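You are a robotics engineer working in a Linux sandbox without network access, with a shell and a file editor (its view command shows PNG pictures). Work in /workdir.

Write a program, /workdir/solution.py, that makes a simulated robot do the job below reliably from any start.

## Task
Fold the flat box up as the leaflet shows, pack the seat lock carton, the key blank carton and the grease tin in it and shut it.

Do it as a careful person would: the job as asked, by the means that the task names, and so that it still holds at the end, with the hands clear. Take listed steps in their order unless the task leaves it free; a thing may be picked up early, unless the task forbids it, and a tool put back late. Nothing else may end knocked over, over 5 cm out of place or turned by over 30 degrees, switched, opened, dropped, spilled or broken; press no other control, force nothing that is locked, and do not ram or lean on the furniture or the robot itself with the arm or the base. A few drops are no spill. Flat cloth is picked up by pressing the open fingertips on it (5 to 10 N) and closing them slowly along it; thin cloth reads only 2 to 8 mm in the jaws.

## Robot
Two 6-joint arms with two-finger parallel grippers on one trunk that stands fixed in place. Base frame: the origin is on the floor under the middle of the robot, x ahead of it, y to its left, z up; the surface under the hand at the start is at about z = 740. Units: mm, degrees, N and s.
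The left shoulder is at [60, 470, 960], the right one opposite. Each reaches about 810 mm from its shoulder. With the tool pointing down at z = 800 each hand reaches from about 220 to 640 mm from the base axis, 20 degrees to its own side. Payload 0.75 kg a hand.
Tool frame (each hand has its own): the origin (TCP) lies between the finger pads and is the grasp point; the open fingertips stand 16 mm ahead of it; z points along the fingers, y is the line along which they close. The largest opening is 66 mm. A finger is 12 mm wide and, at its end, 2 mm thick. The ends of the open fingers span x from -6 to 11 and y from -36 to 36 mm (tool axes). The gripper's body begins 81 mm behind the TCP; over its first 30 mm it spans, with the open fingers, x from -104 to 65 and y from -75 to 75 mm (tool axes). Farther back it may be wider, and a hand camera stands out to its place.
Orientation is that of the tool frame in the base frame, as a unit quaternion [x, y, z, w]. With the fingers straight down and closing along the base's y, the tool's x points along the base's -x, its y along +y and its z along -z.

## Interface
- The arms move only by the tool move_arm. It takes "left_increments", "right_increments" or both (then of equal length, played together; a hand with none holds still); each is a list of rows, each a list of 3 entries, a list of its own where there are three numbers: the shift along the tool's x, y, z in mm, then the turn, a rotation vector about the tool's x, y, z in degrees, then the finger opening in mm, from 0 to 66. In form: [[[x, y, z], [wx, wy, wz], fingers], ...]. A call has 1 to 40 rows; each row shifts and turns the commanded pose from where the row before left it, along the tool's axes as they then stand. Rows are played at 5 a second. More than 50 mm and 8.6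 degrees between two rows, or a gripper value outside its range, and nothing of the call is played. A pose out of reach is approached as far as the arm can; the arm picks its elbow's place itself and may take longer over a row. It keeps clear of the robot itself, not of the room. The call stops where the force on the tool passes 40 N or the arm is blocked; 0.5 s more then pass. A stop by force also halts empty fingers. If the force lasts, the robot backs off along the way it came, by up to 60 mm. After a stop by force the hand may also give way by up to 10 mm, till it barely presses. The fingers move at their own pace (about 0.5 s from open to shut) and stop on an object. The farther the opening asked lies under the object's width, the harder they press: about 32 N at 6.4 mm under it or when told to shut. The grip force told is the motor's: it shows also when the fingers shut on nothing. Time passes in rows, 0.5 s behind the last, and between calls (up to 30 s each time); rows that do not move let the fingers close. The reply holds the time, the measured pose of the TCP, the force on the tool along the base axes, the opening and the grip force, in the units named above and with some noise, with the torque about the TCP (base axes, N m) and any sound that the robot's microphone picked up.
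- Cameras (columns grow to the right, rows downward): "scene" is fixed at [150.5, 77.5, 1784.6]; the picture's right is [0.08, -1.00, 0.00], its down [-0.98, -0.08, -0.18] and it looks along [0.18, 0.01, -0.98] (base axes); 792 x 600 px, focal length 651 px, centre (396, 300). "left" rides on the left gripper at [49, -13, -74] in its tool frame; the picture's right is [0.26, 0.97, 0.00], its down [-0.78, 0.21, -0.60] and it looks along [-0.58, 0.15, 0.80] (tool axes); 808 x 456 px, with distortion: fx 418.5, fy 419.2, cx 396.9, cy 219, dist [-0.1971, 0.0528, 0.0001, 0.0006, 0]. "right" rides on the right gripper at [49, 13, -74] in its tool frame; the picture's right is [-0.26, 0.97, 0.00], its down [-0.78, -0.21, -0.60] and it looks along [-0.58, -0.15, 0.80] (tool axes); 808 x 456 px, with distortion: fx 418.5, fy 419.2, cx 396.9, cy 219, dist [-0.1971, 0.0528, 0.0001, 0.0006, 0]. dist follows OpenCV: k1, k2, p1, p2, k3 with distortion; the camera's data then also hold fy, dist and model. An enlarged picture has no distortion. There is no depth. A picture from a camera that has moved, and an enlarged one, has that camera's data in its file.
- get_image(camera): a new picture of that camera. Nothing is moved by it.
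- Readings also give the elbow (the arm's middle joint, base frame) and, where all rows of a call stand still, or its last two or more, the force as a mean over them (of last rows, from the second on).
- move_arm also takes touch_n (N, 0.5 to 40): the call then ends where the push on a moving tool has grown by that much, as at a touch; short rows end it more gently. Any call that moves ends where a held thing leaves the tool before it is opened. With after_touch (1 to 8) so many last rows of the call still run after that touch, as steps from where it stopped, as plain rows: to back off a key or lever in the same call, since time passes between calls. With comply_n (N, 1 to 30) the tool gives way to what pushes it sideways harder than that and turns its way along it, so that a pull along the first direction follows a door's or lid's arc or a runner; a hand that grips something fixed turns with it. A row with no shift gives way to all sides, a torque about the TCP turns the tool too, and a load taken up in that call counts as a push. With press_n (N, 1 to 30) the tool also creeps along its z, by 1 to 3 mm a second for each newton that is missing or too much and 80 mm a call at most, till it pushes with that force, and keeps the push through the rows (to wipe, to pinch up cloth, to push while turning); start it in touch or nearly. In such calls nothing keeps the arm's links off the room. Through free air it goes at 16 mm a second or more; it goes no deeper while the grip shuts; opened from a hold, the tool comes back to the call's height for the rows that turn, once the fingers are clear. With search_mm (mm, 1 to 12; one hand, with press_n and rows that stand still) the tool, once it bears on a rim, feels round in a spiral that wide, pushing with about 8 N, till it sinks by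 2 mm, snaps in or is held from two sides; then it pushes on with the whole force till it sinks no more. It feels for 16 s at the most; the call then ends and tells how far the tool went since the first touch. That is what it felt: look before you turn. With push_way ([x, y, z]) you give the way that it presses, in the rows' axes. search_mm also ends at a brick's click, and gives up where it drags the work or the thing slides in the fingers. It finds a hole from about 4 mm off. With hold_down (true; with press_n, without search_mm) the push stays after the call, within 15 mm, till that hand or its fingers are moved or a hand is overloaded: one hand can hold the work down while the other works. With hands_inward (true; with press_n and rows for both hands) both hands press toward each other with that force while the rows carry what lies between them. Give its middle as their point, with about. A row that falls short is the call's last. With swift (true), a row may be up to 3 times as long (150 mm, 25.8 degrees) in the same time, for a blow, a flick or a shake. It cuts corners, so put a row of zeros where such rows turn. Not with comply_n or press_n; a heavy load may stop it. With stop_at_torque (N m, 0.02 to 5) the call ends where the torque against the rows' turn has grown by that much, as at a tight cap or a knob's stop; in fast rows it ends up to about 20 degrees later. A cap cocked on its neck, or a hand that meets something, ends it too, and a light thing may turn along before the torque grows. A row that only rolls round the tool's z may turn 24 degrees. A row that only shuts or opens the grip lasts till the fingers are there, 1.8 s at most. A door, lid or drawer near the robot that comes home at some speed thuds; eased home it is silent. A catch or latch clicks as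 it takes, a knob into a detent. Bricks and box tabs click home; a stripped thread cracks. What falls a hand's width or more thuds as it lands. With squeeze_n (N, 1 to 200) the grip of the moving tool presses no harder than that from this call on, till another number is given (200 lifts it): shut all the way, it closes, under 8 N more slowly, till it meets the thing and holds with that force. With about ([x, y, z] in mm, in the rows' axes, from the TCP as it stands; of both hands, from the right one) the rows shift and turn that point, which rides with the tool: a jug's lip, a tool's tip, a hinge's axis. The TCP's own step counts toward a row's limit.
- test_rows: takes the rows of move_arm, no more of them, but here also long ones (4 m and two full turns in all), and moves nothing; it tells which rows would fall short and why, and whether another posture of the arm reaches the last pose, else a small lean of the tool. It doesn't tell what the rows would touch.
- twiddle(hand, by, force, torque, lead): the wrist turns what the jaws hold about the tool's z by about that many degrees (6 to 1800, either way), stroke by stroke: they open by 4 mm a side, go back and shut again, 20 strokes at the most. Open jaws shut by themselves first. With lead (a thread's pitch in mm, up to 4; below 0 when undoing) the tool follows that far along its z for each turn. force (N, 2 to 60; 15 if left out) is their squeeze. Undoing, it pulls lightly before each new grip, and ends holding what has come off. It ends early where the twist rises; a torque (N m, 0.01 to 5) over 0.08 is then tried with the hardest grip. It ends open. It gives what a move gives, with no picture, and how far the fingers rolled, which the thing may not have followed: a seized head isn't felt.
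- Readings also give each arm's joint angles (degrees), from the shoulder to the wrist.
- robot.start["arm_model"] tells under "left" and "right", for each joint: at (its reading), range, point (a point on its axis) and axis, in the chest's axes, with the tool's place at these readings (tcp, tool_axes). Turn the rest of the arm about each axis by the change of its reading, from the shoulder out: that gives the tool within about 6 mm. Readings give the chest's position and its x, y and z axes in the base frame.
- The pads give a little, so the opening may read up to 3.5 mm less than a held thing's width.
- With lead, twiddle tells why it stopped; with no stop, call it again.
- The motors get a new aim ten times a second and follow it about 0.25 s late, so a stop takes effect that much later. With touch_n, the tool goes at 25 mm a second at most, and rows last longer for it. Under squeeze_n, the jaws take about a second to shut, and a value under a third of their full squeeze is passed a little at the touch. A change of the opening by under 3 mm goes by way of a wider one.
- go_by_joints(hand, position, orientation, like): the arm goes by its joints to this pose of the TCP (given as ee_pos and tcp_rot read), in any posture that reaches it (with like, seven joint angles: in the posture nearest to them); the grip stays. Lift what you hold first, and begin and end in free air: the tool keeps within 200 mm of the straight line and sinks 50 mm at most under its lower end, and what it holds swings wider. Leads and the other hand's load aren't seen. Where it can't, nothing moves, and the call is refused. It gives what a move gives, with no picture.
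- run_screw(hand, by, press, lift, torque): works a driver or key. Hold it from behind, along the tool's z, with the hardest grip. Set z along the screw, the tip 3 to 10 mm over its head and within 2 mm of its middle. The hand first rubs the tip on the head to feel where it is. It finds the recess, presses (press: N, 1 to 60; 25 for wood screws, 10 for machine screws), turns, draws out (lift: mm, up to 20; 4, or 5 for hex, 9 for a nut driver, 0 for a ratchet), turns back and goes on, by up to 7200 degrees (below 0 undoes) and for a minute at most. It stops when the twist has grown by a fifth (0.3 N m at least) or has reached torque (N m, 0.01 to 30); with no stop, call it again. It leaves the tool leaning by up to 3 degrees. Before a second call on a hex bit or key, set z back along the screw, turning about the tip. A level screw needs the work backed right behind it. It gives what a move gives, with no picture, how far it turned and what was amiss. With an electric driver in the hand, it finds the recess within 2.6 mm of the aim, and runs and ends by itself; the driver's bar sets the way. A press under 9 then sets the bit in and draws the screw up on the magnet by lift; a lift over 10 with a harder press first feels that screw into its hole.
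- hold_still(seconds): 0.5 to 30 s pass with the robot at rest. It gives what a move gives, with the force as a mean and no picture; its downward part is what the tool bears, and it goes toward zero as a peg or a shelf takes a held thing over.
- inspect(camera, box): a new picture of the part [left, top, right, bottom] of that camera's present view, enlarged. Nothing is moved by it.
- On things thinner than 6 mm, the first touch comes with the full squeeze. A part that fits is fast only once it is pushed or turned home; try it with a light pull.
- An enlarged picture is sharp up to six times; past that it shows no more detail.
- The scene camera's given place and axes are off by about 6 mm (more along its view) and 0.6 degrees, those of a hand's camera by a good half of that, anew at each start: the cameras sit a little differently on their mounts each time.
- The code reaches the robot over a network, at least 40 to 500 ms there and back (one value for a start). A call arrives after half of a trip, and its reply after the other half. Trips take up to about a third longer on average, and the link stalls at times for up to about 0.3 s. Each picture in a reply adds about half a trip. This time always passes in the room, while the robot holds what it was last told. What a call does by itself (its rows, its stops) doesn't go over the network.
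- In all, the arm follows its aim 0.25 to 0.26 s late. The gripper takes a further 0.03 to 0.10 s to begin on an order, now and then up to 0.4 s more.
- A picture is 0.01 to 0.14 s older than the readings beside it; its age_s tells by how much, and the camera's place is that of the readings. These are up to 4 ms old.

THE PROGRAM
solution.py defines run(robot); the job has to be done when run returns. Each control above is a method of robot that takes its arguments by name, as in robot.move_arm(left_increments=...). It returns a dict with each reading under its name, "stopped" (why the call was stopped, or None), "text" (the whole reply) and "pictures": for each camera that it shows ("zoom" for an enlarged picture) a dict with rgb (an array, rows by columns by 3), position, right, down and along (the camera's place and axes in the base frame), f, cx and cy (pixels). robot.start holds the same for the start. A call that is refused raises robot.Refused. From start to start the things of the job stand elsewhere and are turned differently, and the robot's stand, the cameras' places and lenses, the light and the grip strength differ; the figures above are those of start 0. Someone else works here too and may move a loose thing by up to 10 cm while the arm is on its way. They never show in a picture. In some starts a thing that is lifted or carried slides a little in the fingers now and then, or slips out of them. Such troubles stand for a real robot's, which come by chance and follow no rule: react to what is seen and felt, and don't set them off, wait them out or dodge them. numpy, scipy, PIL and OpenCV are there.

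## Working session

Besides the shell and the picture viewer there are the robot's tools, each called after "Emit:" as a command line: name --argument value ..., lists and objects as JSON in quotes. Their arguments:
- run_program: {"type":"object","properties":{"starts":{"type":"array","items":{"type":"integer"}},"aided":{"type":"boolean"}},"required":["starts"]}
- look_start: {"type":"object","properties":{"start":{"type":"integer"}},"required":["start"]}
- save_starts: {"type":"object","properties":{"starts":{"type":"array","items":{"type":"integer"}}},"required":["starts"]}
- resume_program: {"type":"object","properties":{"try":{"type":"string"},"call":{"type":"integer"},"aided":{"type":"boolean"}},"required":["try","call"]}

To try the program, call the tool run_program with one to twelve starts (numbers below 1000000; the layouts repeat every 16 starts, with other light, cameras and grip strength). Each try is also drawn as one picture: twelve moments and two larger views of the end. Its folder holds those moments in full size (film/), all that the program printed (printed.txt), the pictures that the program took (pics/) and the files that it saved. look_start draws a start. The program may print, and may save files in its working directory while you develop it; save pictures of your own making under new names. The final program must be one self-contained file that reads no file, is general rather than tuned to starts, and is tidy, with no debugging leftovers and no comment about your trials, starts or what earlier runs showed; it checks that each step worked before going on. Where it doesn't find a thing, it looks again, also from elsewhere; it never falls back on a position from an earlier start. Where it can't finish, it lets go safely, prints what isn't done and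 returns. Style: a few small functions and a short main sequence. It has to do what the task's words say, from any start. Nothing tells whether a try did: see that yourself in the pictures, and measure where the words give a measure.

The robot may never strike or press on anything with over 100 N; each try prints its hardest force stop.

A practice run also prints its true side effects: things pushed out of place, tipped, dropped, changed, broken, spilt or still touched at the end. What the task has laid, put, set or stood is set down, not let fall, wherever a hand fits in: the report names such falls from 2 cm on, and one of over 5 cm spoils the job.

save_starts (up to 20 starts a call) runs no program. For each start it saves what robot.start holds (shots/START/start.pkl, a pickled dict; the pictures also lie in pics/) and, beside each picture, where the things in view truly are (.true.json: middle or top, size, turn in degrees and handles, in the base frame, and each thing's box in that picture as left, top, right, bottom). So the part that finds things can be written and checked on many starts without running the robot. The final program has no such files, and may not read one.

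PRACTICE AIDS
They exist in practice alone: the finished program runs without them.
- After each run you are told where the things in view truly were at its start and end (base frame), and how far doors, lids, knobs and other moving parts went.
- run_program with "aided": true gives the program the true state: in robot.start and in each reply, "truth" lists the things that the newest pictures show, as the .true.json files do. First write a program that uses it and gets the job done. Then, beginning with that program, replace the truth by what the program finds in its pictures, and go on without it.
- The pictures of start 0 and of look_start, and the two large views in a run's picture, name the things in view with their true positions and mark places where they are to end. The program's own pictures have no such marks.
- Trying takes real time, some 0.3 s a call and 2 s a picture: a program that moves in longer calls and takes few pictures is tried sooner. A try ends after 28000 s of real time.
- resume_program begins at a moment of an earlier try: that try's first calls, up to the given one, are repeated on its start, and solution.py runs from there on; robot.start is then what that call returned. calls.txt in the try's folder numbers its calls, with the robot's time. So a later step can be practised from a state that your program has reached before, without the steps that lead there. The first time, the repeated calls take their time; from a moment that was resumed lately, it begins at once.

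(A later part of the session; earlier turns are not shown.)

Emit:
run_program --starts '[2,3,4,6,7,8]' --aided true

```text
start 2: the program ran to its end; ended at 883 s after 541 calls; force stops 0; side effects: none; picture: runs/072_start2/film.png
truly, at the start (base frame, mm): flat box middle [489.0, -12.0, 741.0], turned -8.0 degrees; seat lock carton middle [318.0, -81.0, 751.0], turned -90.0 degrees; flat box inside top [489.0, -10.0, 743.0], turned -8.0 degrees; key blank carton middle [385.0, -316.0, 749.0], turned -42.0 degrees; grease tin middle [425.0, 429.0, 750.0], turned -164.0 degrees; flat box left lid wing middle [420.0, 183.0, 741.0], turned to 0.0 degrees (shut 90.0, open 0.0); flat box left back ear middle [397.0, 94.0, 741.0], turned to 0.0 degrees (shut 90.0, open 0.0); flat box lid middle [513.0, 167.0, 741.0], turned to -0.0 degrees (shut 90.0, open 0.0); flat box inner wall middle [469.0, -157.0, 741.0], turned to 0.0 degrees (shut 90.0, open 0.0); flat box back wall middle [501.0, 80.0, 741.0], turned to -0.0 degrees (shut 90.0, open 0.0); flat box lid flap middle [524.0, 249.0, 741.0], turned to 0.0 degrees (shut 90.0, open 0.0); flat box wall top middle [473.0, -130.0, 741.0], turned to -0.0 degrees (shut 90.0, open 0.0); flat box left side middle [385.0, 2.0, 741.0], turned to -0.0 degrees (shut 90.0, open 0.0); flat box front wall middle [476.0, -104.0, 741.0], turned to -0.0 degrees (shut 90.0, open 0.0); flat box left front ear middle [372.0, -92.0, 741.0], turned to -0.0 degrees (shut 90.0, open 0.0); flat box right lid wing middle [607.0, 157.0, 741.0], turned to 0.0 degrees (shut 90.0, open 0.0)
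truly, at the end (base frame, mm): flat box middle [390.0, -125.0, 741.0], turned 0.0 degrees; flat box wall top middle [390.0, -191.0, 789.0], turned to 81.2 degrees (shut 90.0, open 0.0); flat box lid flap middle [390.0, -182.0, 790.0], turned to 91.8 degrees (shut 90.0, open 0.0)
truly, parts that move: flat box left lid wing turns from 90 (shut) to 0 (open) degrees: 0 at the start, 0 to 172 on the way, 90.2 at the end; flat box left back ear turns from 90 (shut) to 0 (open) degrees: 0 at the start, -9.2 to 172 on the way, 89.3 at the end; flat box lid turns from 90 (shut) to 0 (open) degrees: -0 at the start, -1 to 85.3 on the way, 84.4 at the end; flat box inner wall turns from 90 (shut) to 0 (open) degrees: 0 at the start, 0 to 101 on the way, 97.8 at the end; flat box back wall turns from 90 (shut) to 0 (open) degrees: -0 at the start, -0.6 to 90.6 on the way, 86.5 at the end; flat box lid flap turns from 90 (shut) to 0 (open) degrees: 0 at the start, 0 to 119.5 on the way, 91.8 at the end; flat box wall top turns from 90 (shut) to 0 (open) degrees: -0 at the start, -0 to 106.9 on the way, 81.2 at the end; flat box left side turns from 90 (shut) to 0 (open) degrees: -0 at the start, -0 to 139.9 on the way, 88.7 at the end
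541 The box is folded, packed and shut.
BRIEF 541 cpu47 883.3 seat key  slide slide FS=-1/70 NS=-1/72 FBE=87/88 NBE=88/91 FFE=-1/72 NFE=74/79 top=52/53+1 front=46/46 clicks2:80+98 FBE=92/95 NBE=93/93 drag FW=-1/92 NW=91/92 flap=52/53 drag back=24/24 seat key  grea packedx4 drag lid=84/85 | (390,-125,0.1) err(0.3,3.0,0.5) front89 top81/90 inner98/90 lid84 flap92/70 FFE90 FW91 NS89 NFE90 NBE89/93 NW90

start 3: the program ran to its end; ended at 514 s after 300 calls; force stops 0; side effects: none; picture: runs/072_start3/film.png
truly, at the start (base frame, mm): flat box middle [321.0, -175.0, 741.0], turned 22.0 degrees; seat lock carton middle [345.0, -441.0, 751.0], turned -65.0 degrees; flat box inside top [321.0, -173.0, 743.0], turned 22.0 degrees; key blank carton middle [498.0, -306.0, 749.0], turned -10.0 degrees; grease tin middle [380.0, 153.0, 750.0], turned -76.0 degrees; flat box right lid wing middle [340.0, 31.0, 741.0], turned to 0.0 degrees (shut 90.0, open 0.0); flat box right back ear middle [384.0, -49.0, 741.0], turned to 0.0 degrees (shut 90.0, open 0.0); flat box lid middle [253.0, -8.0, 741.0], turned to -0.0 degrees (shut 90.0, open 0.0); flat box back wall middle [286.0, -89.0, 741.0], turned to -0.0 degrees (shut 90.0, open 0.0); flat box right side middle [419.0, -135.0, 741.0], turned to -0.0 degrees (shut 90.0, open 0.0); flat box lid flap middle [222.0, 69.0, 741.0], turned to 0.0 degrees (shut 90.0, open 0.0); flat box left lid wing middle [164.0, -41.0, 741.0], turned to 0.0 degrees (shut 90.0, open 0.0); flat box left back ear middle [189.0, -129.0, 741.0], turned to 0.0 degrees (shut 90.0, open 0.0); flat box right front ear middle [454.0, -223.0, 741.0], turned to -0.0 degrees (shut 90.0, open 0.0); flat box left side middle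 [224.0, -214.0, 741.0], turned to -0.0 degrees (shut 90.0, open 0.0); flat box front wall middle [356.0, -260.0, 741.0], turned to -0.0 degrees (shut 90.0, open 0.0)
truly, at the end (base frame, mm): flat box middle [394.0, 12.0, 741.0], turned 0.0 degrees; seat lock carton middle [345.0, -441.0, 751.0], turned -65.0 degrees; flat box inside top [394.0, 14.0, 743.0], turned 0.0 degrees; key blank carton middle [483.0, -365.0, 749.0], turned 0.0 degrees; grease tin middle [513.0, 308.0, 750.0], turned -78.0 degrees; flat box lid flap middle [394.0, 275.0, 742.0], turned to 0.5 degrees (shut 90.0, open 0.0); flat box left lid wing middle [299.0, 196.0, 742.0], turned to 0.4 degrees (shut 90.0, open 0.0); flat box lid middle [394.0, 193.0, 742.0], turned to -0.1 degrees (shut 90.0, open 0.0); flat box inner wall middle [393.0, -134.0, 742.0], turned to -0.0 degrees (shut 90.0, open 0.0); flat box left back ear middle [327.0, 78.0, 774.0], turned to 89.6 degrees (shut 90.0, open 0.0); flat box wall top middle [393.0, -107.0, 742.0], turned to 0.0 degrees (shut 90.0, open 0.0); flat box right lid wing middle [488.0, 195.0, 742.0], turned to 0.8 degrees (shut 90.0, open 0.0); flat box back wall middle [394.0, 105.0, 742.0], turned to 0.0 degrees (shut 90.0, open 0.0); flat box left front ear middle [329.0, -57.0, 775.0], turned to 82.1 degrees (shut 90.0, open 0.0); flat box front wall middle [394.0, -81.0, 742.0], turned to 0.1 degrees (shut 90.0, open 0.0); flat box right back ear middle [461.0, 80.0, 774.0], turned to 86.7 degrees (shut 90.0, open 0.0)
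truly, parts that move: flat box right lid wing turns from 90 (shut) to 0 (open) degrees: 0 at the start, 0 to 0.9 on the way, 0.8 at the end; flat box right back ear turns from 90 (shut) to 0 (open) degrees: 0 at the start, -1.4 to 167.7 on the way, 86.7 at the end; flat box lid turns from 90 (shut) to 0 (open) degrees: -0 at the start, -0.1 to -0 on the way, -0.1 at the end; flat box back wall turns from 90 (shut) to 0 (open) degrees: -0 at the start, -0 to 0.1 on the way, 0 at the end; flat box right side turns from 90 (shut) to 0 (open) degrees: -0 at the start, -0 to 134.9 on the way, 64.9 at the end; flat box lid flap turns from 90 (shut) to 0 (open) degrees: 0 at the start, 0 to 0.5 on the way, 0.5 at the end; flat box left lid wing turns from 90 (shut) to 0 (open) degrees: 0 at the start, 0 to 0.5 on the way, 0.4 at the end; flat box left back ear turns from 90 (shut) to 0 (open) degrees: 0 at the start, -7.6 to 172 on the way, 89.6 at the end
300 Not done (the near front ear does not stay folded): the box is not folded, the seat lock carton is not packed, the key blank carton is not packed, the grease tin is not packed, the lid is not shut
BRIEF 300 cpu38 513.0 key  grea slide slide FS=-1/70 drag NS=-1/72 FBE=87/88 NBE=90/86 FFE=-1/71 SETBACK@300 | (394,12,-0.1) err(1.7,-2.5,0.1) FBE87 NFE82/13 NBE90/86

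start 4: the program ran to its end; ended at 906 s after 500 calls; force stops 0; side effects: none; picture: runs/072_start4/film.png
truly, at the start (base frame, mm): flat box middle [469.0, 28.0, 741.0], turned 172.0 degrees; seat lock carton middle [511.0, -390.0, 751.0], turned 124.0 degrees; flat box inside top [469.0, 27.0, 743.0], turned 172.0 degrees; key blank carton middle [296.0, -505.0, 749.0], turned -92.0 degrees; grease tin middle [436.0, 266.0, 750.0], turned 140.0 degrees; flat box right side middle [365.0, 43.0, 741.0], turned to -0.0 degrees (shut 90.0, open 0.0); flat box right front ear middle [378.0, 137.0, 741.0], turned to -0.0 degrees (shut 90.0, open 0.0); flat box right back ear middle [352.0, -48.0, 741.0], turned to 0.0 degrees (shut 90.0, open 0.0); flat box front wall middle [482.0, 120.0, 741.0], turned to -0.0 degrees (shut 90.0, open 0.0); flat box wall top middle [486.0, 147.0, 741.0], turned to -0.0 degrees (shut 90.0, open 0.0); flat box inner wall middle [489.0, 173.0, 741.0], turned to 0.0 degrees (shut 90.0, open 0.0); flat box back wall middle [456.0, -64.0, 741.0], turned to -0.0 degrees (shut 90.0, open 0.0); flat box right lid wing middle [350.0, -140.0, 741.0], turned to 0.0 degrees (shut 90.0, open 0.0); flat box left side middle [573.0, 14.0, 741.0], turned to -0.0 degrees (shut 90.0, open 0.0); flat box left front ear middle [586.0, 108.0, 741.0], turned to -0.0 degrees (shut 90.0, open 0.0); flat box lid flap middle [433.0, -232.0, 741.0], turned to 0.0 degrees (shut 90.0, open 0.0)
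truly, at the end (base frame, mm): flat box middle [390.0, 3.0, 741.0], turned 180.0 degrees; seat lock carton middle [392.0, -34.0, 754.0], turned 179.0 degrees; flat box inside top [390.0, 1.0, 743.0], turned 180.0 degrees; key blank carton middle [296.0, -505.0, 749.0], turned -92.0 degrees; grease tin middle [568.0, 298.0, 750.0], turned 140.0 degrees; flat box right lid wing middle [312.0, -163.0, 805.0], turned to 91.3 degrees (shut 90.0, open 0.0); flat box lid flap middle [388.0, -231.0, 832.0], turned to 50.3 degrees (shut 90.0, open 0.0); flat box lid middle [389.0, -168.0, 787.0], turned to 0.0 degrees (shut 90.0, open 0.0); flat box wall top middle [390.0, 69.0, 789.0], turned to 84.1 degrees (shut 90.0, open 0.0); flat box right front ear middle [338.0, 69.0, 766.0], turned to 89.6 degrees (shut 90.0, open 0.0); flat box right back ear middle [334.0, -61.0, 765.0], turned to 93.9 degrees (shut 90.0, open 0.0); flat box left lid wing middle [465.0, -164.0, 805.0], turned to 91.3 degrees (shut 90.0, open 0.0); flat box front wall middle [390.0, 72.0, 765.0], turned to 89.4 degrees (shut 90.0, open 0.0); flat box inner wall middle [390.0, 65.0, 766.0], turned to 95.0 degrees (shut 90.0, open 0.0); flat box right side middle [308.0, 3.0, 765.0], turned to 88.9 degrees (shut 90.0, open 0.0); flat box back wall middle [389.0, -88.0, 751.0], turned to 24.3 degrees (shut 90.0, open 0.0)
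truly, parts that move: flat box right side turns from 90 (shut) to 0 (open) degrees: -0 at the start, -0 to 138.4 on the way, 88.9 at the end; flat box right front ear turns from 90 (shut) to 0 (open) degrees: -0 at the start, -6.1 to 144 on the way, 89.6 at the end; flat box right back ear turns from 90 (shut) to 0 (open) degrees: 0 at the start, -6 to 172 on the way, 93.9 at the end; flat box front wall turns from 90 (shut) to 0 (open) degrees: -0 at the start, -0 to 99 on the way, 89.4 at the end; flat box wall top turns from 90 (shut) to 0 (open) degrees: -0 at the start, -0 to 109.9 on the way, 84.1 at the end; flat box inner wall turns from 90 (shut) to 0 (open) degrees: 0 at the start, 0 to 109.1 on the way, 95 at the end; flat box back wall turns from 90 (shut) to 0 (open) degrees: -0 at the start, -0.5 to 67.2 on the way, 24.3 at the end; flat box right lid wing turns from 90 (shut) to 0 (open) degrees: 0 at the start, 0 to 172 on the way, 91.3 at the end
500 Not done (the seat lock carton cannot be found): the key blank carton is not packed, the grease tin is not packed, the lid is not shut
BRIEF 500 cpu46 904.8 grea slide FS=-1/69 slip NS=-1/73 FBE=92/97x2 NBE=90/99 FFE=-1/72 NFE=74/76 top=54/56+1 front=48/49 grea drag clicks2:83+96 FBE=96/95 NBE=94/94 drag FW=-1/92 NW=91/92 flap=51/49 drag back=24/25 seat SETBACK@500 | (390,3,-0.3) err(3.2,-2.5,-0.2) front89 top84/90 inner95/90 back24 flap50/54 FFE90 FW91 NFE90 NBE94 NW91/107

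start 6: the program ran to its end; ended at 952 s after 536 calls; force stops 0; side effects: none; picture: runs/072_start6/film.png
truly, at the start (base frame, mm): flat box middle [356.0, 26.0, 741.0], turned -11.0 degrees; seat lock carton middle [364.0, -203.0, 751.0], turned 169.0 degrees; flat box inside top [357.0, 27.0, 743.0], turned -11.0 degrees; key blank carton middle [348.0, -367.0, 749.0], turned -113.0 degrees; grease tin middle [467.0, 358.0, 750.0], turned 173.0 degrees; flat box inner wall middle [328.0, -118.0, 741.0], turned to 0.0 degrees (shut 90.0, open 0.0); flat box wall top middle [333.0, -92.0, 741.0], turned to -0.0 degrees (shut 90.0, open 0.0); flat box right front ear middle [441.0, -88.0, 741.0], turned to -0.0 degrees (shut 90.0, open 0.0); flat box front wall middle [339.0, -65.0, 741.0], turned to -0.0 degrees (shut 90.0, open 0.0); flat box right side middle [460.0, 5.0, 741.0], turned to -0.0 degrees (shut 90.0, open 0.0); flat box left front ear middle [235.0, -47.0, 741.0], turned to -0.0 degrees (shut 90.0, open 0.0); flat box back wall middle [374.0, 117.0, 741.0], turned to -0.0 degrees (shut 90.0, open 0.0); flat box left back ear middle [271.0, 136.0, 741.0], turned to 0.0 degrees (shut 90.0, open 0.0); flat box lid middle [391.0, 203.0, 741.0], turned to 0.0 degrees (shut 90.0, open 0.0); flat box left side middle [253.0, 46.0, 741.0], turned to -0.0 degrees (shut 90.0, open 0.0); flat box left lid wing middle [299.0, 224.0, 741.0], turned to 0.0 degrees (shut 90.0, open 0.0)
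truly, at the end (base frame, mm): flat box middle [386.0, -118.0, 741.0], turned 1.0 degrees; flat box wall top middle [387.0, -184.0, 789.0], turned to 84.0 degrees (shut 90.0, open 0.0)
truly, parts that move: flat box inner wall turns from 90 (shut) to 0 (open) degrees: 0 at the start, 0 to 110.2 on the way, 95.1 at the end; flat box wall top turns from 90 (shut) to 0 (open) degrees: -0 at the start, -0 to 111.4 on the way, 84 at the end; flat box right front ear turns from 90 (shut) to 0 (open) degrees: -0 at the start, -1.2 to 139.8 on the way, 89.6 at the end; flat box front wall turns from 90 (shut) to 0 (open) degrees: -0 at the start, -0 to 93.8 on the way, 89.4 at the end; flat box right side turns from 90 (shut) to 0 (open) degrees: -0 at the start, -0 to 134.8 on the way, 88.9 at the end; flat box left front ear turns from 90 (shut) to 0 (open) degrees: -0 at the start, -9.5 to 140.3 on the way, 89.6 at the end; flat box back wall turns from 90 (shut) to 0 (open) degrees: -0 at the start, -0.6 to 90.5 on the way, 86.4 at the end; flat box left back ear turns from 90 (shut) to 0 (open) degrees: 0 at the start, -9.5 to 172 on the way, 89.3 at the end
536 The box is folded, packed and shut.
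BRIEF 536 cpu50 951.5 seat slide FS=-1/70 NS=-1/72 FBE=89/90 NBE=88/86 FFE=-1/72 NFE=72/73 top=55/56+1 front=45/45 clicks2:81+-1 drag FBE=94/95 NBE=93/93 drag FW=-1/92 NW=91/92 flap=51/51 drag back=24/25 seat key  grea packedx4 drag lid=84/84 | (386,-118,0.8) err(4.3,-0.1,0.3) front89 top84/90 inner95/90 lid84 flap92/73 FFE90 FW91 NS89 NFE90 NBE89/94 NW91

start 7: the program ran to its end; ended at 924 s after 520 calls; force stops 0; side effects: none; picture: runs/072_start7/film.png
truly, at the start (base frame, mm): flat box middle [390.0, -153.0, 741.0], turned -3.0 degrees; seat lock carton middle [603.0, -414.0, 751.0], turned -55.0 degrees; flat box inside top [390.0, -152.0, 743.0], turned -3.0 degrees; key blank carton middle [385.0, -519.0, 749.0], turned 137.0 degrees; grease tin middle [312.0, 196.0, 750.0], turned -135.0 degrees; flat box left lid wing middle [303.0, 34.0, 741.0], turned to 0.0 degrees (shut 90.0, open 0.0); flat box left back ear middle [289.0, -57.0, 741.0], turned to 0.0 degrees (shut 90.0, open 0.0); flat box lid middle [398.0, 27.0, 741.0], turned to 0.0 degrees (shut 90.0, open 0.0); flat box back wall middle [394.0, -61.0, 741.0], turned to -0.0 degrees (shut 90.0, open 0.0); flat box left side middle [285.0, -149.0, 741.0], turned to -0.0 degrees (shut 90.0, open 0.0); flat box lid flap middle [401.0, 109.0, 741.0], turned to 0.0 degrees (shut 90.0, open 0.0); flat box inner wall middle [383.0, -299.0, 741.0], turned to 0.0 degrees (shut 90.0, open 0.0); flat box left front ear middle [281.0, -244.0, 741.0], turned to -0.0 degrees (shut 90.0, open 0.0); flat box wall top middle [385.0, -273.0, 741.0], turned to -0.0 degrees (shut 90.0, open 0.0); flat box front wall middle [386.0, -246.0, 741.0], turned to -0.0 degrees (shut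 90.0, open 0.0); flat box right lid wing middle [492.0, 25.0, 741.0], turned to 0.0 degrees (shut 90.0, open 0.0)
truly, at the end (base frame, mm): flat box middle [384.0, -5.0, 741.0], turned 0.0 degrees; seat lock carton middle [390.0, 36.0, 754.0], turned 0.0 degrees; flat box inside top [384.0, -3.0, 743.0], turned 0.0 degrees; key blank carton middle [424.0, -23.0, 752.0], turned 179.0 degrees; grease tin middle [353.0, -20.0, 753.0], turned -135.0 degrees; flat box lid flap middle [384.0, 231.0, 829.0], turned to 49.4 degrees (shut 90.0, open 0.0); flat box left lid wing middle [307.0, 162.0, 803.0], turned to 91.0 degrees (shut 90.0, open 0.0); flat box lid middle [384.0, 166.0, 785.0], turned to -0.3 degrees (shut 90.0, open 0.0); flat box right lid wing middle [461.0, 162.0, 803.0], turned to 91.4 degrees (shut 90.0, open 0.0); flat box wall top middle [384.0, -71.0, 789.0], turned to 82.2 degrees (shut 90.0, open 0.0); flat box front wall middle [384.0, -74.0, 765.0], turned to 89.4 degrees (shut 90.0, open 0.0); flat box inner wall middle [384.0, -67.0, 766.0], turned to 96.8 degrees (shut 90.0, open 0.0); flat box back wall middle [384.0, 86.0, 751.0], turned to 23.4 degrees (shut 90.0, open 0.0)
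truly, parts that move: flat box left lid wing turns from 90 (shut) to 0 (open) degrees: 0 at the start, 0 to 172 on the way, 91 at the end; flat box left back ear turns from 90 (shut) to 0 (open) degrees: 0 at the start, -4.4 to 172 on the way, 92.6 at the end; flat box lid turns from 90 (shut) to 0 (open) degrees: 0 at the start, -0.5 to 10.5 on the way, -0.3 at the end; flat box back wall turns from 90 (shut) to 0 (open) degrees: -0 at the start, -0.7 to 65.5 on the way, 23.4 at the end; flat box left side turns from 90 (shut) to 0 (open) degrees: -0 at the start, -0 to 137.2 on the way, 88.8 at the end; flat box lid flap turns from 90 (shut) to 0 (open) degrees: 0 at the start, 0 to 100.3 on the way, 49.4 at the end; flat box inner wall turns from 90 (shut) to 0 (open) degrees: 0 at the start, 0 to 100.9 on the way, 96.8 at the end; flat box left front ear turns from 90 (shut) to 0 (open) degrees: -0 at the start, -4.4 to 142.1 on the way, 89.6 at the end
480 Packing: out of reach
485 Packing: out of reach
490 Packing: out of reach
495 Packing: out of reach
500 Packing: out of reach
505 Packing: out of reach
510 Packing: out of reach
515 Packing: out of reach
520 Packing: out of reach
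520 Not done (the goods do not go into the box): the lid is not shut
BRIEF 520 cpu47 923.4 grea slide slide FS=-1/70 NS=-1/71 FBE=88/89 NBE=89/86 FFE=-1/72 NFE=73/74 top=52/54+1 front=48/48 clicks2:82+97 FBE=94/102 NBE=94/93 drag FW=-1/92 NW=91/92 flap=49/51 drag back=24/24 seat key  grea SETBACK@480 SETBACK@485 SETBACK@490 SETBACK@495 SETBACK@500 SETBACK@505 SETBACK@510 SETBACK@515 SETBACK@520 SETBACK@520 | (389,-5,0.3) err(5.5,-1.1,0.4) front89 top82/90 inner97/90 back23 flap49 FFE90 FBE92/106 FW91 NBE93 NW91/104

start 8: the program ran to its end; ended at 1086 s after 695 calls; force stops 0; side effects: none; picture: runs/072_start8/film.png
truly, at the start (base frame, mm): flat box middle [412.0, -2.0, 741.0], turned 19.0 degrees; seat lock carton middle [446.0, -297.0, 751.0], turned -120.0 degrees; flat box inside top [411.0, 0.0, 743.0], turned 19.0 degrees; key blank carton middle [338.0, -325.0, 749.0], turned 176.0 degrees; grease tin middle [439.0, 394.0, 750.0], turned -37.0 degrees; flat box left back ear middle [282.0, 51.0, 741.0], turned to 0.0 degrees (shut 90.0, open 0.0); flat box left lid wing middle [262.0, 140.0, 741.0], turned to 0.0 degrees (shut 90.0, open 0.0); flat box left front ear middle [344.0, -126.0, 741.0], turned to -0.0 degrees (shut 90.0, open 0.0); flat box back wall middle [381.0, 86.0, 741.0], turned to -0.0 degrees (shut 90.0, open 0.0); flat box lid middle [352.0, 169.0, 741.0], turned to 0.0 degrees (shut 90.0, open 0.0); flat box left side middle [312.0, -36.0, 741.0], turned to -0.0 degrees (shut 90.0, open 0.0); flat box lid flap middle [324.0, 247.0, 741.0], turned to 0.0 degrees (shut 90.0, open 0.0); flat box inner wall middle [460.0, -139.0, 741.0], turned to 0.0 degrees (shut 90.0, open 0.0); flat box wall top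 middle [451.0, -114.0, 741.0], turned to -0.0 degrees (shut 90.0, open 0.0); flat box front wall middle [442.0, -89.0, 741.0], turned to -0.0 degrees (shut 90.0, open 0.0); flat box right lid wing middle [440.0, 203.0, 741.0], turned to 0.0 degrees (shut 90.0, open 0.0)
truly, at the end (base frame, mm): flat box middle [394.0, -119.0, 741.0], turned 1.0 degrees; flat box wall top middle [395.0, -185.0, 789.0], turned to 82.1 degrees (shut 90.0, open 0.0)
truly, parts that move: flat box left back ear turns from 90 (shut) to 0 (open) degrees: 0 at the start, -5.5 to 172 on the way, 89.8 at the end; flat box left lid wing turns from 90 (shut) to 0 (open) degrees: 0 at the start, 0 to 172 on the way, 90.2 at the end; flat box left front ear turns from 90 (shut) to 0 (open) degrees: -0 at the start, -5.5 to 141.4 on the way, 89.6 at the end; flat box back wall turns from 90 (shut) to 0 (open) degrees: -0 at the start, -0.6 to 90.6 on the way, 87.2 at the end; flat box lid turns from 90 (shut) to 0 (open) degrees: 0 at the start, -0.7 to 91.7 on the way, 91.2 at the end; flat box left side turns from 90 (shut) to 0 (open) degrees: -0 at the start, -0 to 137.7 on the way, 89.4 at the end; flat box lid flap turns from 90 (shut) to 0 (open) degrees: 0 at the start, 0 to 123.6 on the way, 88.1 at the end; flat box inner wall turns from 90 (shut) to 0 (open) degrees: 0 at the start, 0 to 110.5 on the way, 96.9 at the end
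61 Putting the seat lock carton aside: missed the seat lock carton
695 The box is folded, packed and shut.
BRIEF 695 cpu60 1086.0 SETBACK@61 seat key  slide slide slide slide FS=-1/70 drag NS=-1/71 FBE=86/87 NBE=88/91 FFE=-1/72 NFE=72/74 top=53/53+1 front=46/46 clicks2:82+97 drag FBE=92/92 NBE=93/92 drag FW=-1/92 NW=90/91 flap=50/51 drag back=24/24 seat key  grea packedx4 drag lid=91/90 | (394,-119,0.9) err(-4.5,-0.5,-0.0) front89 top82/90 inner97/90 lid91 flap88/67 FFE90 FW91 NS89 NFE90 NBE90 NW90/106
```

```bash
cd /workdir && tail -25 runs/072_start3/log.txt | cut -c1-220; echo; tail -15 runs/072_start4/log.txt | cut -c1-220; echo; grep -n "pack goods" -A22 runs/072_start7/log.txt | cut -c1-220
```

```text
== 188 turn_ear near back ear
  bring 188
  look 193 hold (393,13,0.0) err(2.3,-2.8,0.0) FS63 FBE87 NS71
  look 204  (393,13,0.0) err(2.2,-2.6,0.0) FBE87 NBE90/86
== 204 turn_ear far front ear
  bring 204
  look 209 hold (394,13,-0.2) err(2.1,-3.2,0.2) FS63 FBE87 NS60/-84 NBE90/86
  look 220  (394,13,-0.3) err(2.0,-3.1,0.3) FBE87 NBE90/86
== 220 turn_ear near front ear
  bring 220
  look 225 hold (394,12,-0.0) err(2.0,-2.5,-0.0) FS65 FFE71 FBE87 NS60/-84 NBE90/86
  look 236  (394,12,0.0) err(1.8,-2.5,0.0) FBE87 NFE74/13 NBE90/86
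  bring 236
  look 241 hold (394,12,-0.0) err(2.2,-3.0,0.0) FS65 FFE71 FBE87 NS66/-84 NFE74/13 NBE90/86
  look 252  (394,12,0.0) err(2.0,-2.8,0.0) FBE87 NFE78/14 NBE90/86
  bring 252
  look 257 hold (394,12,0.0) err(2.0,-3.1,0.0) FS65 FFE71 FBE87 NS66/-84 NFE78/14 NBE90/86
  look 268  (394,12,0.0) err(2.2,-3.0,0.0) FBE87 NFE80/13 NBE90/86
  bring 268
  look 273 hold (394,11,0.0) err(2.4,-2.6,0.0) FS65 FFE71 FBE87 NS66/-84 NFE79/13 NBE90/86
  look 284  (395,11,0.0) err(1.6,-2.5,0.0) FBE87 NFE81/14 NBE90/86
  bring 284
  look 289 hold (395,11,-0.0) err(1.8,-2.6,-0.0) FS65 FFE71 FBE87 NS66/-84 NFE81/14 NBE90/86
  look 300  (394,12,-0.1) err(1.7,-2.5,0.1) FBE87 NFE82/13 NBE90/86
PRINT 300 Not done (the near front ear does not stay folded): the box is not folded, the seat lock carton is not packed, the key blank carton is not packed, the grease tin is not packed, the lid is not shut

  look 433  (395,119,-2.3) err(3.0,-1.7,-0.1) front89 top84/90 inner95/90 flap51 FS89 FFE90 NS89 NFE90 NBE94 NW91
== 433 raise_back back
  bring 433
  room 433
  look 440  (395,119,-2.3) err(2.9,-1.7,-0.0) front89 top84/90 inner95/90 flap51 FS89 FFE90 NS89 NFE90 NBE94 NW91
  drag 440 [397.4 117.5] -2 left
  look 450  (388,6,-0.2) err(3.0,-2.3,0.0) front89 top84/90 inner95/90 flap51 FFE90 FW91 NFE90 NBE94 NW91
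  look 455 hold (389,4,-0.3) err(2.9,-1.6,0.0) front89 top84/90 inner95/90 FS89 FFE90 FBE96 NS89 NFE90 NBE94
  look 469  (390,3,-0.3) err(3.1,-2.7,-0.2) front89 top84/90 inner95/90 back24 flap50/54 FFE90 FW91 NFE90 NBE94 NW91/107
== 469 pack goods
  bring 469
  look 475  (390,3,-0.3) err(3.2,-2.5,-0.2) front89 top84/90 inner95/90 back24 flap50/54 FFE90 FW91 NFE90 NBE94 NW91/107
  transfer 475 seat lock carton [ 515.5 -390.5  739.4] 124 -> [array([392.6, -36.5, 742.8])]
  bring 486
PRINT 500 Not done (the seat lock carton cannot be found): the key blank carton is not packed, the grease tin is not packed, the lid is not shut

82:== 424 pack goods
83-  bring 424
84-  look 430  (389,1,0.3) err(5.4,-1.5,0.3) front89 top82/90 inner97/90 back24 flap50 FFE90 FBE94/106 FW91 NBE94 NW91
85-  transfer 430 seat lock carton [ 610.6 -415.   739.6] 125 -> [array([393.6,  36.4, 742.8])]
86-  bring 441
87-  look 448  (389,1,0.3) err(5.4,-1.6,0.3) front89 top82/90 inner97/90 back24 flap50 FFE90 FBE94/106 FW91 NBE94 NW91
88-  transfer 448 key blank carton [ 392.  -520.7  739.5] 137 -> [array([428.2, -19.2, 742.8])]
89-  bring 459
90-  look 465  (389,-5,0.3) err(5.5,-1.1,0.4) front89 top82/90 inner97/90 back23 flap49 FFE90 FBE92/106 FW91 NBE93 NW91/104
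91-  transfer 465 grease tin [593.2 297.4 740. ] 30 -> [array([361.4, -23.2, 742.8])]
92-  bring 476
93-  NOTE 480 left hand out of reach, approached as far as the arm can: row 5 (row 5: joint 4 at its end (1 is at the shoulder); short by 12.0 mm and 3.0 degrees)
94-PRINT 480 Packing: out of reach
95-  bring 480
96-  NOTE 485 left hand out of reach, approached as far as the arm can: row 5 (row 5: joint 4 at its end (1 is at the shoulder); short by 11.0 mm and 3.0 degrees)
97-PRINT 485 Packing: out of reach
98-  bring 485
99-  NOTE 490 left hand out of reach, approached as far as the arm can: row 5 (row 5: joint 4 at its end (1 is at the shoulder); short by 11.0 mm and 3.0 degrees)
100-PRINT 490 Packing: out of reach
101-  bring 490
102-  NOTE 495 left hand out of reach, approached as far as the arm can: row 5 (row 5: joint 4 at its end (1 is at the shoulder); short by 11.0 mm and 3.0 degrees)
103-PRINT 495 Packing: out of reach
104-  bring 495
```

```bash
cd /workdir && cat src/c_job.py
```

```text
# ------------------------------------------------------------------------------------- working at the box

FRONT, LID = -1, 1  # the two ends of the box, and the hands that stand there
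WORK_X = 390
TRAY_Y, LID_Y, PACK_Y = 10, -120, -5  # where along its own y the box lies while these are worked on
SLACK = np.array([10, 15, 5])  # how far the box's x, y and yaw may be off that place
WORK_AREAS = ((160, -200, 250), (75, -310, 310))  # half width and ends of what box and hands take up on the table


def along(end, lean):
    """Tool axes with the fingers closing along x and the hand leaning toward its own shoulder."""
    return turn(-end * lean * X) @ turn(-end * 90 * Z) @ DOWN


def across(lean):
    """Tool axes with the fingers closing along y and pointing toward +y by an angle."""
    return turn(lean * X) @ DOWN


def tip(point, axes, width=0, finger=0, force=ZERO, toward=-Z, inset=0):
    """The way that puts a fingertip (-1 or 1; 0 for the middle) on a point, with its corner that leads."""
    point = np.array(point, float)
    corner = TIP + [5 * np.clip(8 * axes[:, 0] @ toward, -1, 1), finger * width / 2, -inset]
    return Way(point - axes @ corner, axes, width, np.array(force, float), point)


class Job(Rig):
    """The rig together with what is known of the box. One hand may hold the box down while the other works."""

    def __init__(self, robot):
        super().__init__(robot)
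        self.stand = Stand()
        self.scene = pinhole(robot.start["pictures"]["scene"])
        self.box = None
        self.locked = set()  # panels that can no longer move
        self.packed = set()  # names of the items that have been set into the box
        self.holder = self.hold_way = None

    def arm(self, end):
        return self.arms[end * self.box.lid < 0]

    def headroom(self):
        """A height at which the hands pass over the box."""
        return 130 if self.box is None else max(130, self.box.rim()[0][:, 2].max() - TABLE + 70)

    def reach(self, end, way):
        self.travel(self.arm(end), self.box.world(way), self.headroom())

    def move(self, end, way, step=22):
        self.go(self.arm(end), self.box.world(way), step)

    def shift(self, end, vector):
        self.go(self.arm(end), self.arm(end).way.moved(self.box.axes @ vector))

    def work(self, end, ways):
        """Plays ways given in box axes. The holding hand pushes back, so that the box stays put."""
        ways = [self.box.world(way) for way in ways]
        paths = {self.arm(end): ways}
        if self.holder:
            paths[self.holder] = [self.hold_way._replace(force=self.hold_way.force - way.force * [.5, .5, 0])
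                                  for way in ways]
        self.play(paths)

    def hold(self, end, way, force):
        """Presses the box down with one hand."""
        self.reach(end, way.moved(6 * Z))
        self.work(end, [way._replace(force=-share * force * Z) for share in (0, .35, .7, 1)])
        self.keep_holding(end)
        self.holder.heading *= 0.4  # friction would otherwise count toward the force at which the robot stops

    def keep_holding(self, end):
        self.holder, self.hold_way = self.arm(end), self.arm(end).way

    def confirm(self, expected=None):
        """Checks that the box is still under the holding hand."""
        before = self.box
        self.look(expected)
        if np.linalg.norm(self.box.origin - before.origin) > 20:
            raise Setback("the box has moved")

    def release(self):
        arm, way, self.holder = self.holder, self.hold_way, None
        if arm:
            self.play({arm: [way._replace(force=share * way.force) for share in (.6, .2, -.1)]})
            self.go(arm, way.moved(70 * Z))

    def withdraw(self):
        """Gets both hands off the box after a setback, the holding one last."""
        for arm in self.arms:
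            if arm is not self.holder and arm.way.place[2] < TABLE + 150:
                free = arm.way.moved(ZERO)._replace(width=max(arm.way.width, 30))
                for ways in ([free, free], line(free, free.moved(15 * Z - 45 * free.axes[:, 2]))):
                    self.send_rows([row for way in ways for row in rows_for({arm: way})])
        self.release()

    def send(self, ways):
        """Takes arms to poses high over the table."""
        paths = {}
        for arm, way in ways.items():
            path = route(arm.way, way, self.headroom())
            path += line(path[-1], way)
            if arm.margin(path) < 0:
                arm.commanded = arm.command(way)
                self.resume(arm)
            elif np.linalg.norm(arm.way.place - way.place) > 1:
                paths[arm] = path
        if paths:
            self.glide(paths)
        for arm in ways:
            if arm.unsure and not self.holder:
                self.resume(arm)

    def park(self):
        """Both hands high and to the sides, out of the scene camera's view."""
        self.send({arm: Way(np.array([330, 470 * arm.side, 1130.]), along(arm.side, 0), 66) for arm in self.arms})

    def shoot(self, mount):
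        return Shot(mount, self.ask(self.robot.get_image, camera=mount.name)["pictures"][mount.name], self.reading)

    def close_up(self):
        """An enlarged picture of the box by the scene camera."""
        rgb, camera = self.scene
        pixels, size = camera.project(self.box.rim()[0]), np.array(rgb.shape[1::-1])
        half = size / 2 * min(1, ((np.ptp(pixels, axis=0) + 70) / size).max())
        middle = np.clip((pixels.min(0) + pixels.max(0)) / 2, half, size - half)
        part = np.r_[middle - half, middle + half].round().tolist()
        return Shot(self.stand, self.ask(self.robot.inspect, camera="scene", box=part)["pictures"]["zoom"], self.reading)

    def look(self, expected=None):
        """Fits the box anew to the scene camera's view and the free hands', with some panels' expected angles."""
        free = [arm for arm in self.arms if arm is not self.holder]
        for height, swing in ((190, 30), (190, 30), (280, 60), (340, 90)):
            self.send({arm: Way(np.array([300, 300 * arm.side, TABLE + height]), along(arm.side, 8), 66) for arm in free})
            views = [self.close_up()] + [self.shoot(arm) for arm in free]
            box = find_folds(views, self.box, expected) if expected else self.box
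            spotted = locate(views, box, swing)[0]
            jump = np.linalg.norm(spotted.origin - box.origin) + 2 * abs(spotted["yaw"] - box["yaw"])
            if jump > 25:
                self.box = self.box.changed({name: spotted[name] for name in ("x", "y", "yaw")})
                continue
            loose = [name for name in PANELS if box[name] > 0 and name not in self.locked]
            box, agreeing = fit_box(views, spotted if jump > 8 else box, loose)
            if agreeing >= 30:
                self.box = box
                return
        raise Unfinished("the box cannot be made out")

    def survey(self):
        """Views of the whole table, one after another from different places."""
        self.park()
        yield self.shoot(self.stand)
        for y in (300, 480, 130):
            self.send({arm: Way(np.array([300, y * arm.side, 1020.]), turn(15 * Y) @ DOWN, 66) for arm in self.arms})
            yield from (self.shoot(mount) for mount in (self.stand, *self.arms))


def find_blank(job):
    """Finds the flat blank with the scene camera."""
    for view in job.survey():
        if view.mount is job.stand:
            guesses = [Box(lid, {"x": 410, "y": 0}) for lid in (1, -1)]
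            job.box, share = max((locate([view], guess, 90) for guess in guesses), key=lambda found: found[1])
            if share > 0.6:
                return
    raise Unfinished("the flat box was not found")


def viewpoints(arm, box):
    """Poses, with the wrist turned every way, from which the arm's camera sees the blank."""
    home = np.array([300, 300 * arm.side, 950])
    for lean, roll, pitch, distance, offset in (
            (0, 0, 25, 400, 60), (0, 45, 15, 340, 130), (0, 90, 15, 300, 40), (0, 130, 20, 330, 100),
            (25, 90, 0, 330, -40), (10, 90, 0, 380, 60), (35, 60, 15, 300, 0), (25, 0, 0, 280, 100),
            (0, -45, 15, 300, 150), (-12, 0, 0, 270, 120), (10, 20, -8, 340, 0)):
        axes = turn(-arm.side * lean * X) @ turn(-arm.side * roll * Z) @ turn(pitch * Y) @ DOWN
        target = box.origin + 55 * box.axes[:, 1] + offset * arm.side * Y
        place = target - axes @ (np.array([49, -13 * arm.side, -74]) + distance * np.array([-.45, .12 * arm.side, .88]))
        way = Way(np.clip(place, (250, -500, TABLE + 100), (440, 500, 1100)), axes, 66)
        for _ in range(20):
            if arm.margin(line(arm.way, way)) > 3:
                yield way
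                break
            way = way.moved(0.15 * (home - way.place))


def sight(job, shot, sightings, reaches):
    """Adds a shot of the blank to the sightings and fits its mount again."""
    outline = locate([shot], job.box, 9)[0]
    for reach in reaches:
        sightings[shot] = find_edges(shot, outline, reach)
        related = {other: edges for other, edges in sightings.items() if other.mount in (job.stand, shot.mount)}
        outline = job.box = adjust(related, job.box, reach / 3)


def calibrate(job):
    """Learns the errors of both arms and of all cameras from views of the flat blank."""
    for _ in range(3):
        find_blank(job)
        sightings = {}
        sight(job, job.close_up(), sightings, (16, 8, 4))
        for arm in job.arms:
            for way in viewpoints(arm, job.box):
                job.go(arm, way, 30)
                sight(job, job.shoot(arm), sightings, (16, 8, 4))
            job.park()
        for _ in range(2):
            sightings = {shot: find_edges(shot, job.box, 4) for shot in sightings}
            job.box = adjust(sightings, job.box, 1)
        last = job.close_up()
        sightings[last] = find_edges(last, job.box, 4)
        good = [shot.mount for shot, edges in sightings.items() if (abs(edges.misses(shot.camera, job.box)) < 1.5).sum() > 40]
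        if good.count(job.stand) == 2 and all(good.count(arm) >= 8 for arm in job.arms):
            return
    raise Unfinished("the arms could not be calibrated")


# ------------------------------------------------------------------------------------------ moving things

def search(job, items):
    """Finds some items, looking from one place after another."""
    found = dict.fromkeys(items)
    for view in job.survey():
        found = {item: seen or find_item(view, item) for item, seen in found.items()}
        if all(found.values()):
            return list(found.values())
    raise Unfinished(" and ".join(f"the {item.name}" for item in items if not found[item]) + " cannot be found")


def grasp_way(item, yaw, lean):
    """The open hand round an item, with the fingertips a little below its middle."""
    axes = turn(yaw * Z) @ turn(lean * Y) @ DOWN
    return Way(item.place + item.size[2] / 2 * Z - axes @ (TIP - 4 * Z), axes, min(66, item.size[1] + 24))


def peering(way):
    """A pose from which the hand's camera sees what a grasp would take."""
    return way.moved(way.axes @ (35, 0, -75)).at_least(80)._replace(width=66)


def carry_height(job, start, end):
    """The height of the TCP at which a held item passes just over what lies on its way."""
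    rim = job.box.rim()[0]
    track = np.linspace(start.place, end.place, 20)
    near = np.linalg.norm((rim[:, None] - track)[..., :2], axis=-1).min(1) < 70
    return rim[near, 2].max(initial=TABLE + 25) - TABLE + 36


def hand_room(box, way):
    """How far the gripper's body keeps from the raised card and from the robot's own platform."""
    body = np.array([(-104, 0, -84), (62, 0, -68), (0, 75, -78), (0, -75, -78), (-50, 0, -84)]) @ way.axes.T + way.place
    to_card = np.linalg.norm(box.rim()[0][:, None] - body, axis=-1).min() - 25
    return min(to_card, np.maximum(body[:, 0] - 190, body[:, 2] - 865).min())


def plan_transfer(job, item, goals):
    """The arm and hand poses for moving an item that keep farthest from all limits, or None."""
    plans = []
    yaws = range(0, 360, 30) if item.round else (item.yaw, item.yaw + 180)
    for lean in (0, -10, 10, -20, 20, -30, 30, -40, 40):
        if plans and max(plan[0] for plan in plans) > 10 - 0.25 * abs(lean):
            break
        for arm, goal, yaw, flip in product(job.arms, goals, yaws, (0, 180)):
            start, end = grasp_way(item, yaw, lean), grasp_way(goal, goal.yaw + flip, lean)
            if min(arm.margin([way]) for way in (start, end, peering(start))) > 0:
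                paths = (route(arm.way, peering(start), job.headroom()) + line(peering(start), start),
                         route(start, end, carry_height(job, start, end)) + [end, end.at_least(job.headroom())])
                margin = min(*map(arm.margin, paths), hand_room(job.box, start), hand_room(job.box, end), 10)
                swing = np.linalg.norm(turn_vector(start.axes.T @ end.axes))
                plans += [(margin - 0.25 * abs(lean) - 0.01 * swing, arm, start, end)] * int(margin > 0)
    return max(plans, key=lambda plan: plan[0])[1:] if plans else None


def set_down(job, arm, item, way, height):
    way = way._replace(width=0)
    job.travel(arm, way.moved(Z), height, carrying=True)
    job.play({arm: [way.moved(-Z)]}, carrying=True)
    if arm.measured(job.reading)[2] > way.place[2] + 10:
        raise Setback(f"something is in the way of the {item.name}")
    job.grip(arm, item.size[1] + 6)
    job.go(arm, way.moved(70 * Z)._replace(width=item.size[1] + 6), 18)


def transfer(job, item, goals):
    """Has a close look at an item and moves it to one of some goals. If it cannot get there, it is put back."""
    for _ in range(4):
        plan = plan_transfer(job, item, goals)
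        if not plan:
            raise Setback(f"no arm can take the {item.name} there")
        arm, start, end = plan
        job.travel(arm, peering(start), job.headroom())
        seen = find_item(job.shoot(arm), item)
        if not seen:
            raise Setback(f"the {item.name} is gone")
        swing = 0 if item.round else (seen.yaw - item.yaw + 90) % 180 - 90
        shift, item = seen.place - item.place, seen
        if np.linalg.norm(shift) < 10 and abs(swing) < 8:
            break
    else:
        raise Setback(f"the {item.name} does not lie still")
    start = Way(start.place + shift, turn(swing * Z) @ start.axes, start.width)
    job.travel(arm, start, start.place[2] - TABLE + 40)
    if not -6 < job.grip(arm, 0, squeeze=15) - item.size[1] < 3:
        job.grip(arm, start.width)
        raise Setback(f"missed the {item.name}")
    try:
        set_down(job, arm, item, end, carry_height(job, start, end))
    except Setback:
        if item.size[1] - 6 < job.reading[arm.name + "_width"] < item.size[1] + 3:
            set_down(job, arm, item, start, carry_height(job, start, end))
        raise


def between(box, goal, share):
    return box.changed({name: box[name] + share * (goal[name] - box[name]) for name in ("x", "y", "yaw")})


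def bare_table(top, things):
    """The even stretches of the table's colour that lie round some things, and so end at the table's edges."""
    rings = [grown(thing, 14) & ~grown(thing, 3) & top.clear for thing in map(top.covered, things)]
    tones = np.stack([top.tan, top.red - top.green, top.green], -1)
    alike = abs(tones - np.median(tones[np.any(rings, 0)], axis=0)) < (0.09, 0.04, 0.4)
    even = cv2.morphologyEx(tones, cv2.MORPH_GRADIENT, disc(1)) < (0.06, 0.04, 0.07)
    stretches = ndimage.label(ndimage.binary_opening((alike & even).all(-1)))[0]
    chosen = [np.bincount(stretches[ring & (stretches > 0)], minlength=1).argmax() for ring in rings]
    return ndimage.binary_closing(np.isin(stretches, chosen) & (stretches > 0))


def station(job, y):
    """The box square to the robot, at some y of its own."""
    return job.box.changed({"x": WORK_X, "y": y * job.box.lid, "yaw": 0})


def work_area(job, top, y):
    """What the box covers on its way to a station, and what the hands take up round it."""
    solids = [corners for share in np.linspace(0, 1, 8) for corners in between(job.box, station(job, y), share).slabs()]
    return top.covered(solids + [np.array([(WORK_X + x, end * job.box.lid, TABLE) for x in (-half, half) for end in ends])
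                                 for half, *ends in WORK_AREAS])


def free_spots(job, top, item, y):
    """Some places for an item on bare table, off the work area, as near the middle as they come."""
    free = bare_table(top, (job.box.slabs(), [item.corners()])) | grown(top.covered([item.corners()]), 4)
    room = np.ones(((item.size[0] + 24) // 4, (item.size[1] + 36) // 4), np.uint8)
    fits = cv2.erode(np.uint8(free & ~grown(work_area(job, top, y), 4)), room, borderValue=0)
    places = top.camera.on_plane(np.argwhere(fits)[:, ::-1].astype(float), TABLE)
    places = places[places[:, 0] > WORK_X]
    order = np.linalg.norm(places - (450, np.copysign(270, item.place[1]), TABLE), axis=1).argsort()
    return [item._replace(place=place, yaw=0.0) for place in places[order[:40:13]]]


def make_room(job, y):
    """Puts aside the goods that lie in the work area."""
    for _ in range(8):
        top = next(job.survey()).from_above()
        taken = grown(work_area(job, top, y), 2)
        goods = search(job, [item for item in ITEMS if item.name not in job.packed])
        hindering = [item for item in goods if (top.covered([item.corners()]) & taken).any()]
        if not hindering:
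            return
        try:
            transfer(job, hindering[0], free_spots(job, top, hindering[0], y))
        except Setback as setback:
            print(f"Putting the {hindering[0].name} aside: {setback}")
            job.withdraw()
    raise Unfinished("no room could be made for the box")


def slide(job, goal):
    """Slides the blank with a fingertip of each hand on it. They keep far from their shoulders, or they would jam."""
    box, middle = job.box, between(job.box, goal, 0.5)
    x, y = np.clip(middle.axes.T @ (WORK_X * X - middle.origin), (-40, -60, 0), (40, 170, 0))[:2]

    def finger(end, share, press, friction=0.0, height=0):
        spot = np.array([x, y + 85 * end, CARD + height])
        here, ahead = between(box, goal, share), between(box, goal, share + 0.01)
        heading = unit(here.axes.T @ (ahead.origin + ahead.axes @ spot - here.origin) - spot)
        return here.world(tip(spot, along(end, 18), force=press * (friction * heading - Z)))

    for end in (FRONT, LID):
        job.travel(job.arm(end), finger(end, 0, 0, 0, 6), job.headroom())
    rows = [(0, 0), (0, 5), (0, 10), *((share, 10, 0.7) for share in stages(box, goal, 10)), (1, 10), (1, 5), (1, -1),
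            (1, 0, 0, 8), (1, 0, 0, 40)]
    job.play({job.arm(end): [finger(end, *row) for row in rows] for end in (FRONT, LID)})


def stages(box, goal, step):
    """Shares of the way to a goal, about a step apart."""
    return np.linspace(0, 1, 2 + int((np.linalg.norm(goal.origin - box.origin) + 3 * abs(goal["yaw"] - box["yaw"])) / step))


def round_side(sign, end, lean, slant):
    """The open fingers round a raised side."""
    return tip(81.5 * sign * X + 32 * raised(sign * X, 90 - slant), turn(slant * sign * Y) @ along(end, lean), 50)


def plan_drag(job, goal):
    """The arm and its path for drawing the box along by a raised side, or None."""
    plans = []
    for arm, (side, sign), lean in product(job.arms, SIDES.items(), (0, 15, 30, 40)):
        way = round_side(sign, arm.side * job.box.lid, lean, 0 if job.locked else 10)
        path = [between(job.box, goal, share).world(way) for share in stages(job.box, goal, 15)]
        whole = route(arm.way, path[0], job.headroom()) + path + [path[-1].at_least(job.headroom())]
        margin = min(arm.margin(whole), hand_room(job.box, path[0]), hand_room(goal, path[-1]), 10)
        if job.box[side + " side"] > 50 and margin > 0:
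            plans.append((margin - 0.1 * lean, arm, path))
    return max(plans, key=lambda plan: plan[0])[1:] if plans else None


def drag(job, arm, path):
    job.travel(arm, path[0], job.headroom())
    try:
        job.grip(arm, 0, squeeze=12)
        job.play({arm: [way._replace(width=0) for way in path]})
    finally:
        job.grip(arm, 40)
    job.go(arm, arm.way.moved(45 * Z))


def bring(job, y, slack=SLACK):
    """Brings the box to a station, where both hands reach the next fold."""
    for _ in range(6):
        if (np.abs([station(job, y)[name] - job.box[name] for name in ("x", "y", "yaw")]) < slack).all():
            return
        make_room(job, y)
        job.look()
        goal = between(job.box, station(job, y), min(1, 40 / max(1, abs(job.box["yaw"]))))
        plan = plan_drag(job, goal)
        if plan:
            drag(job, *plan)
        else:
            goal = between(job.box, goal, 110 / max(110, np.linalg.norm(goal.origin - job.box.origin)))
            slide(job, goal)
        job.box = goal
        job.look()
    raise Setback("the box does not go to its place")
```

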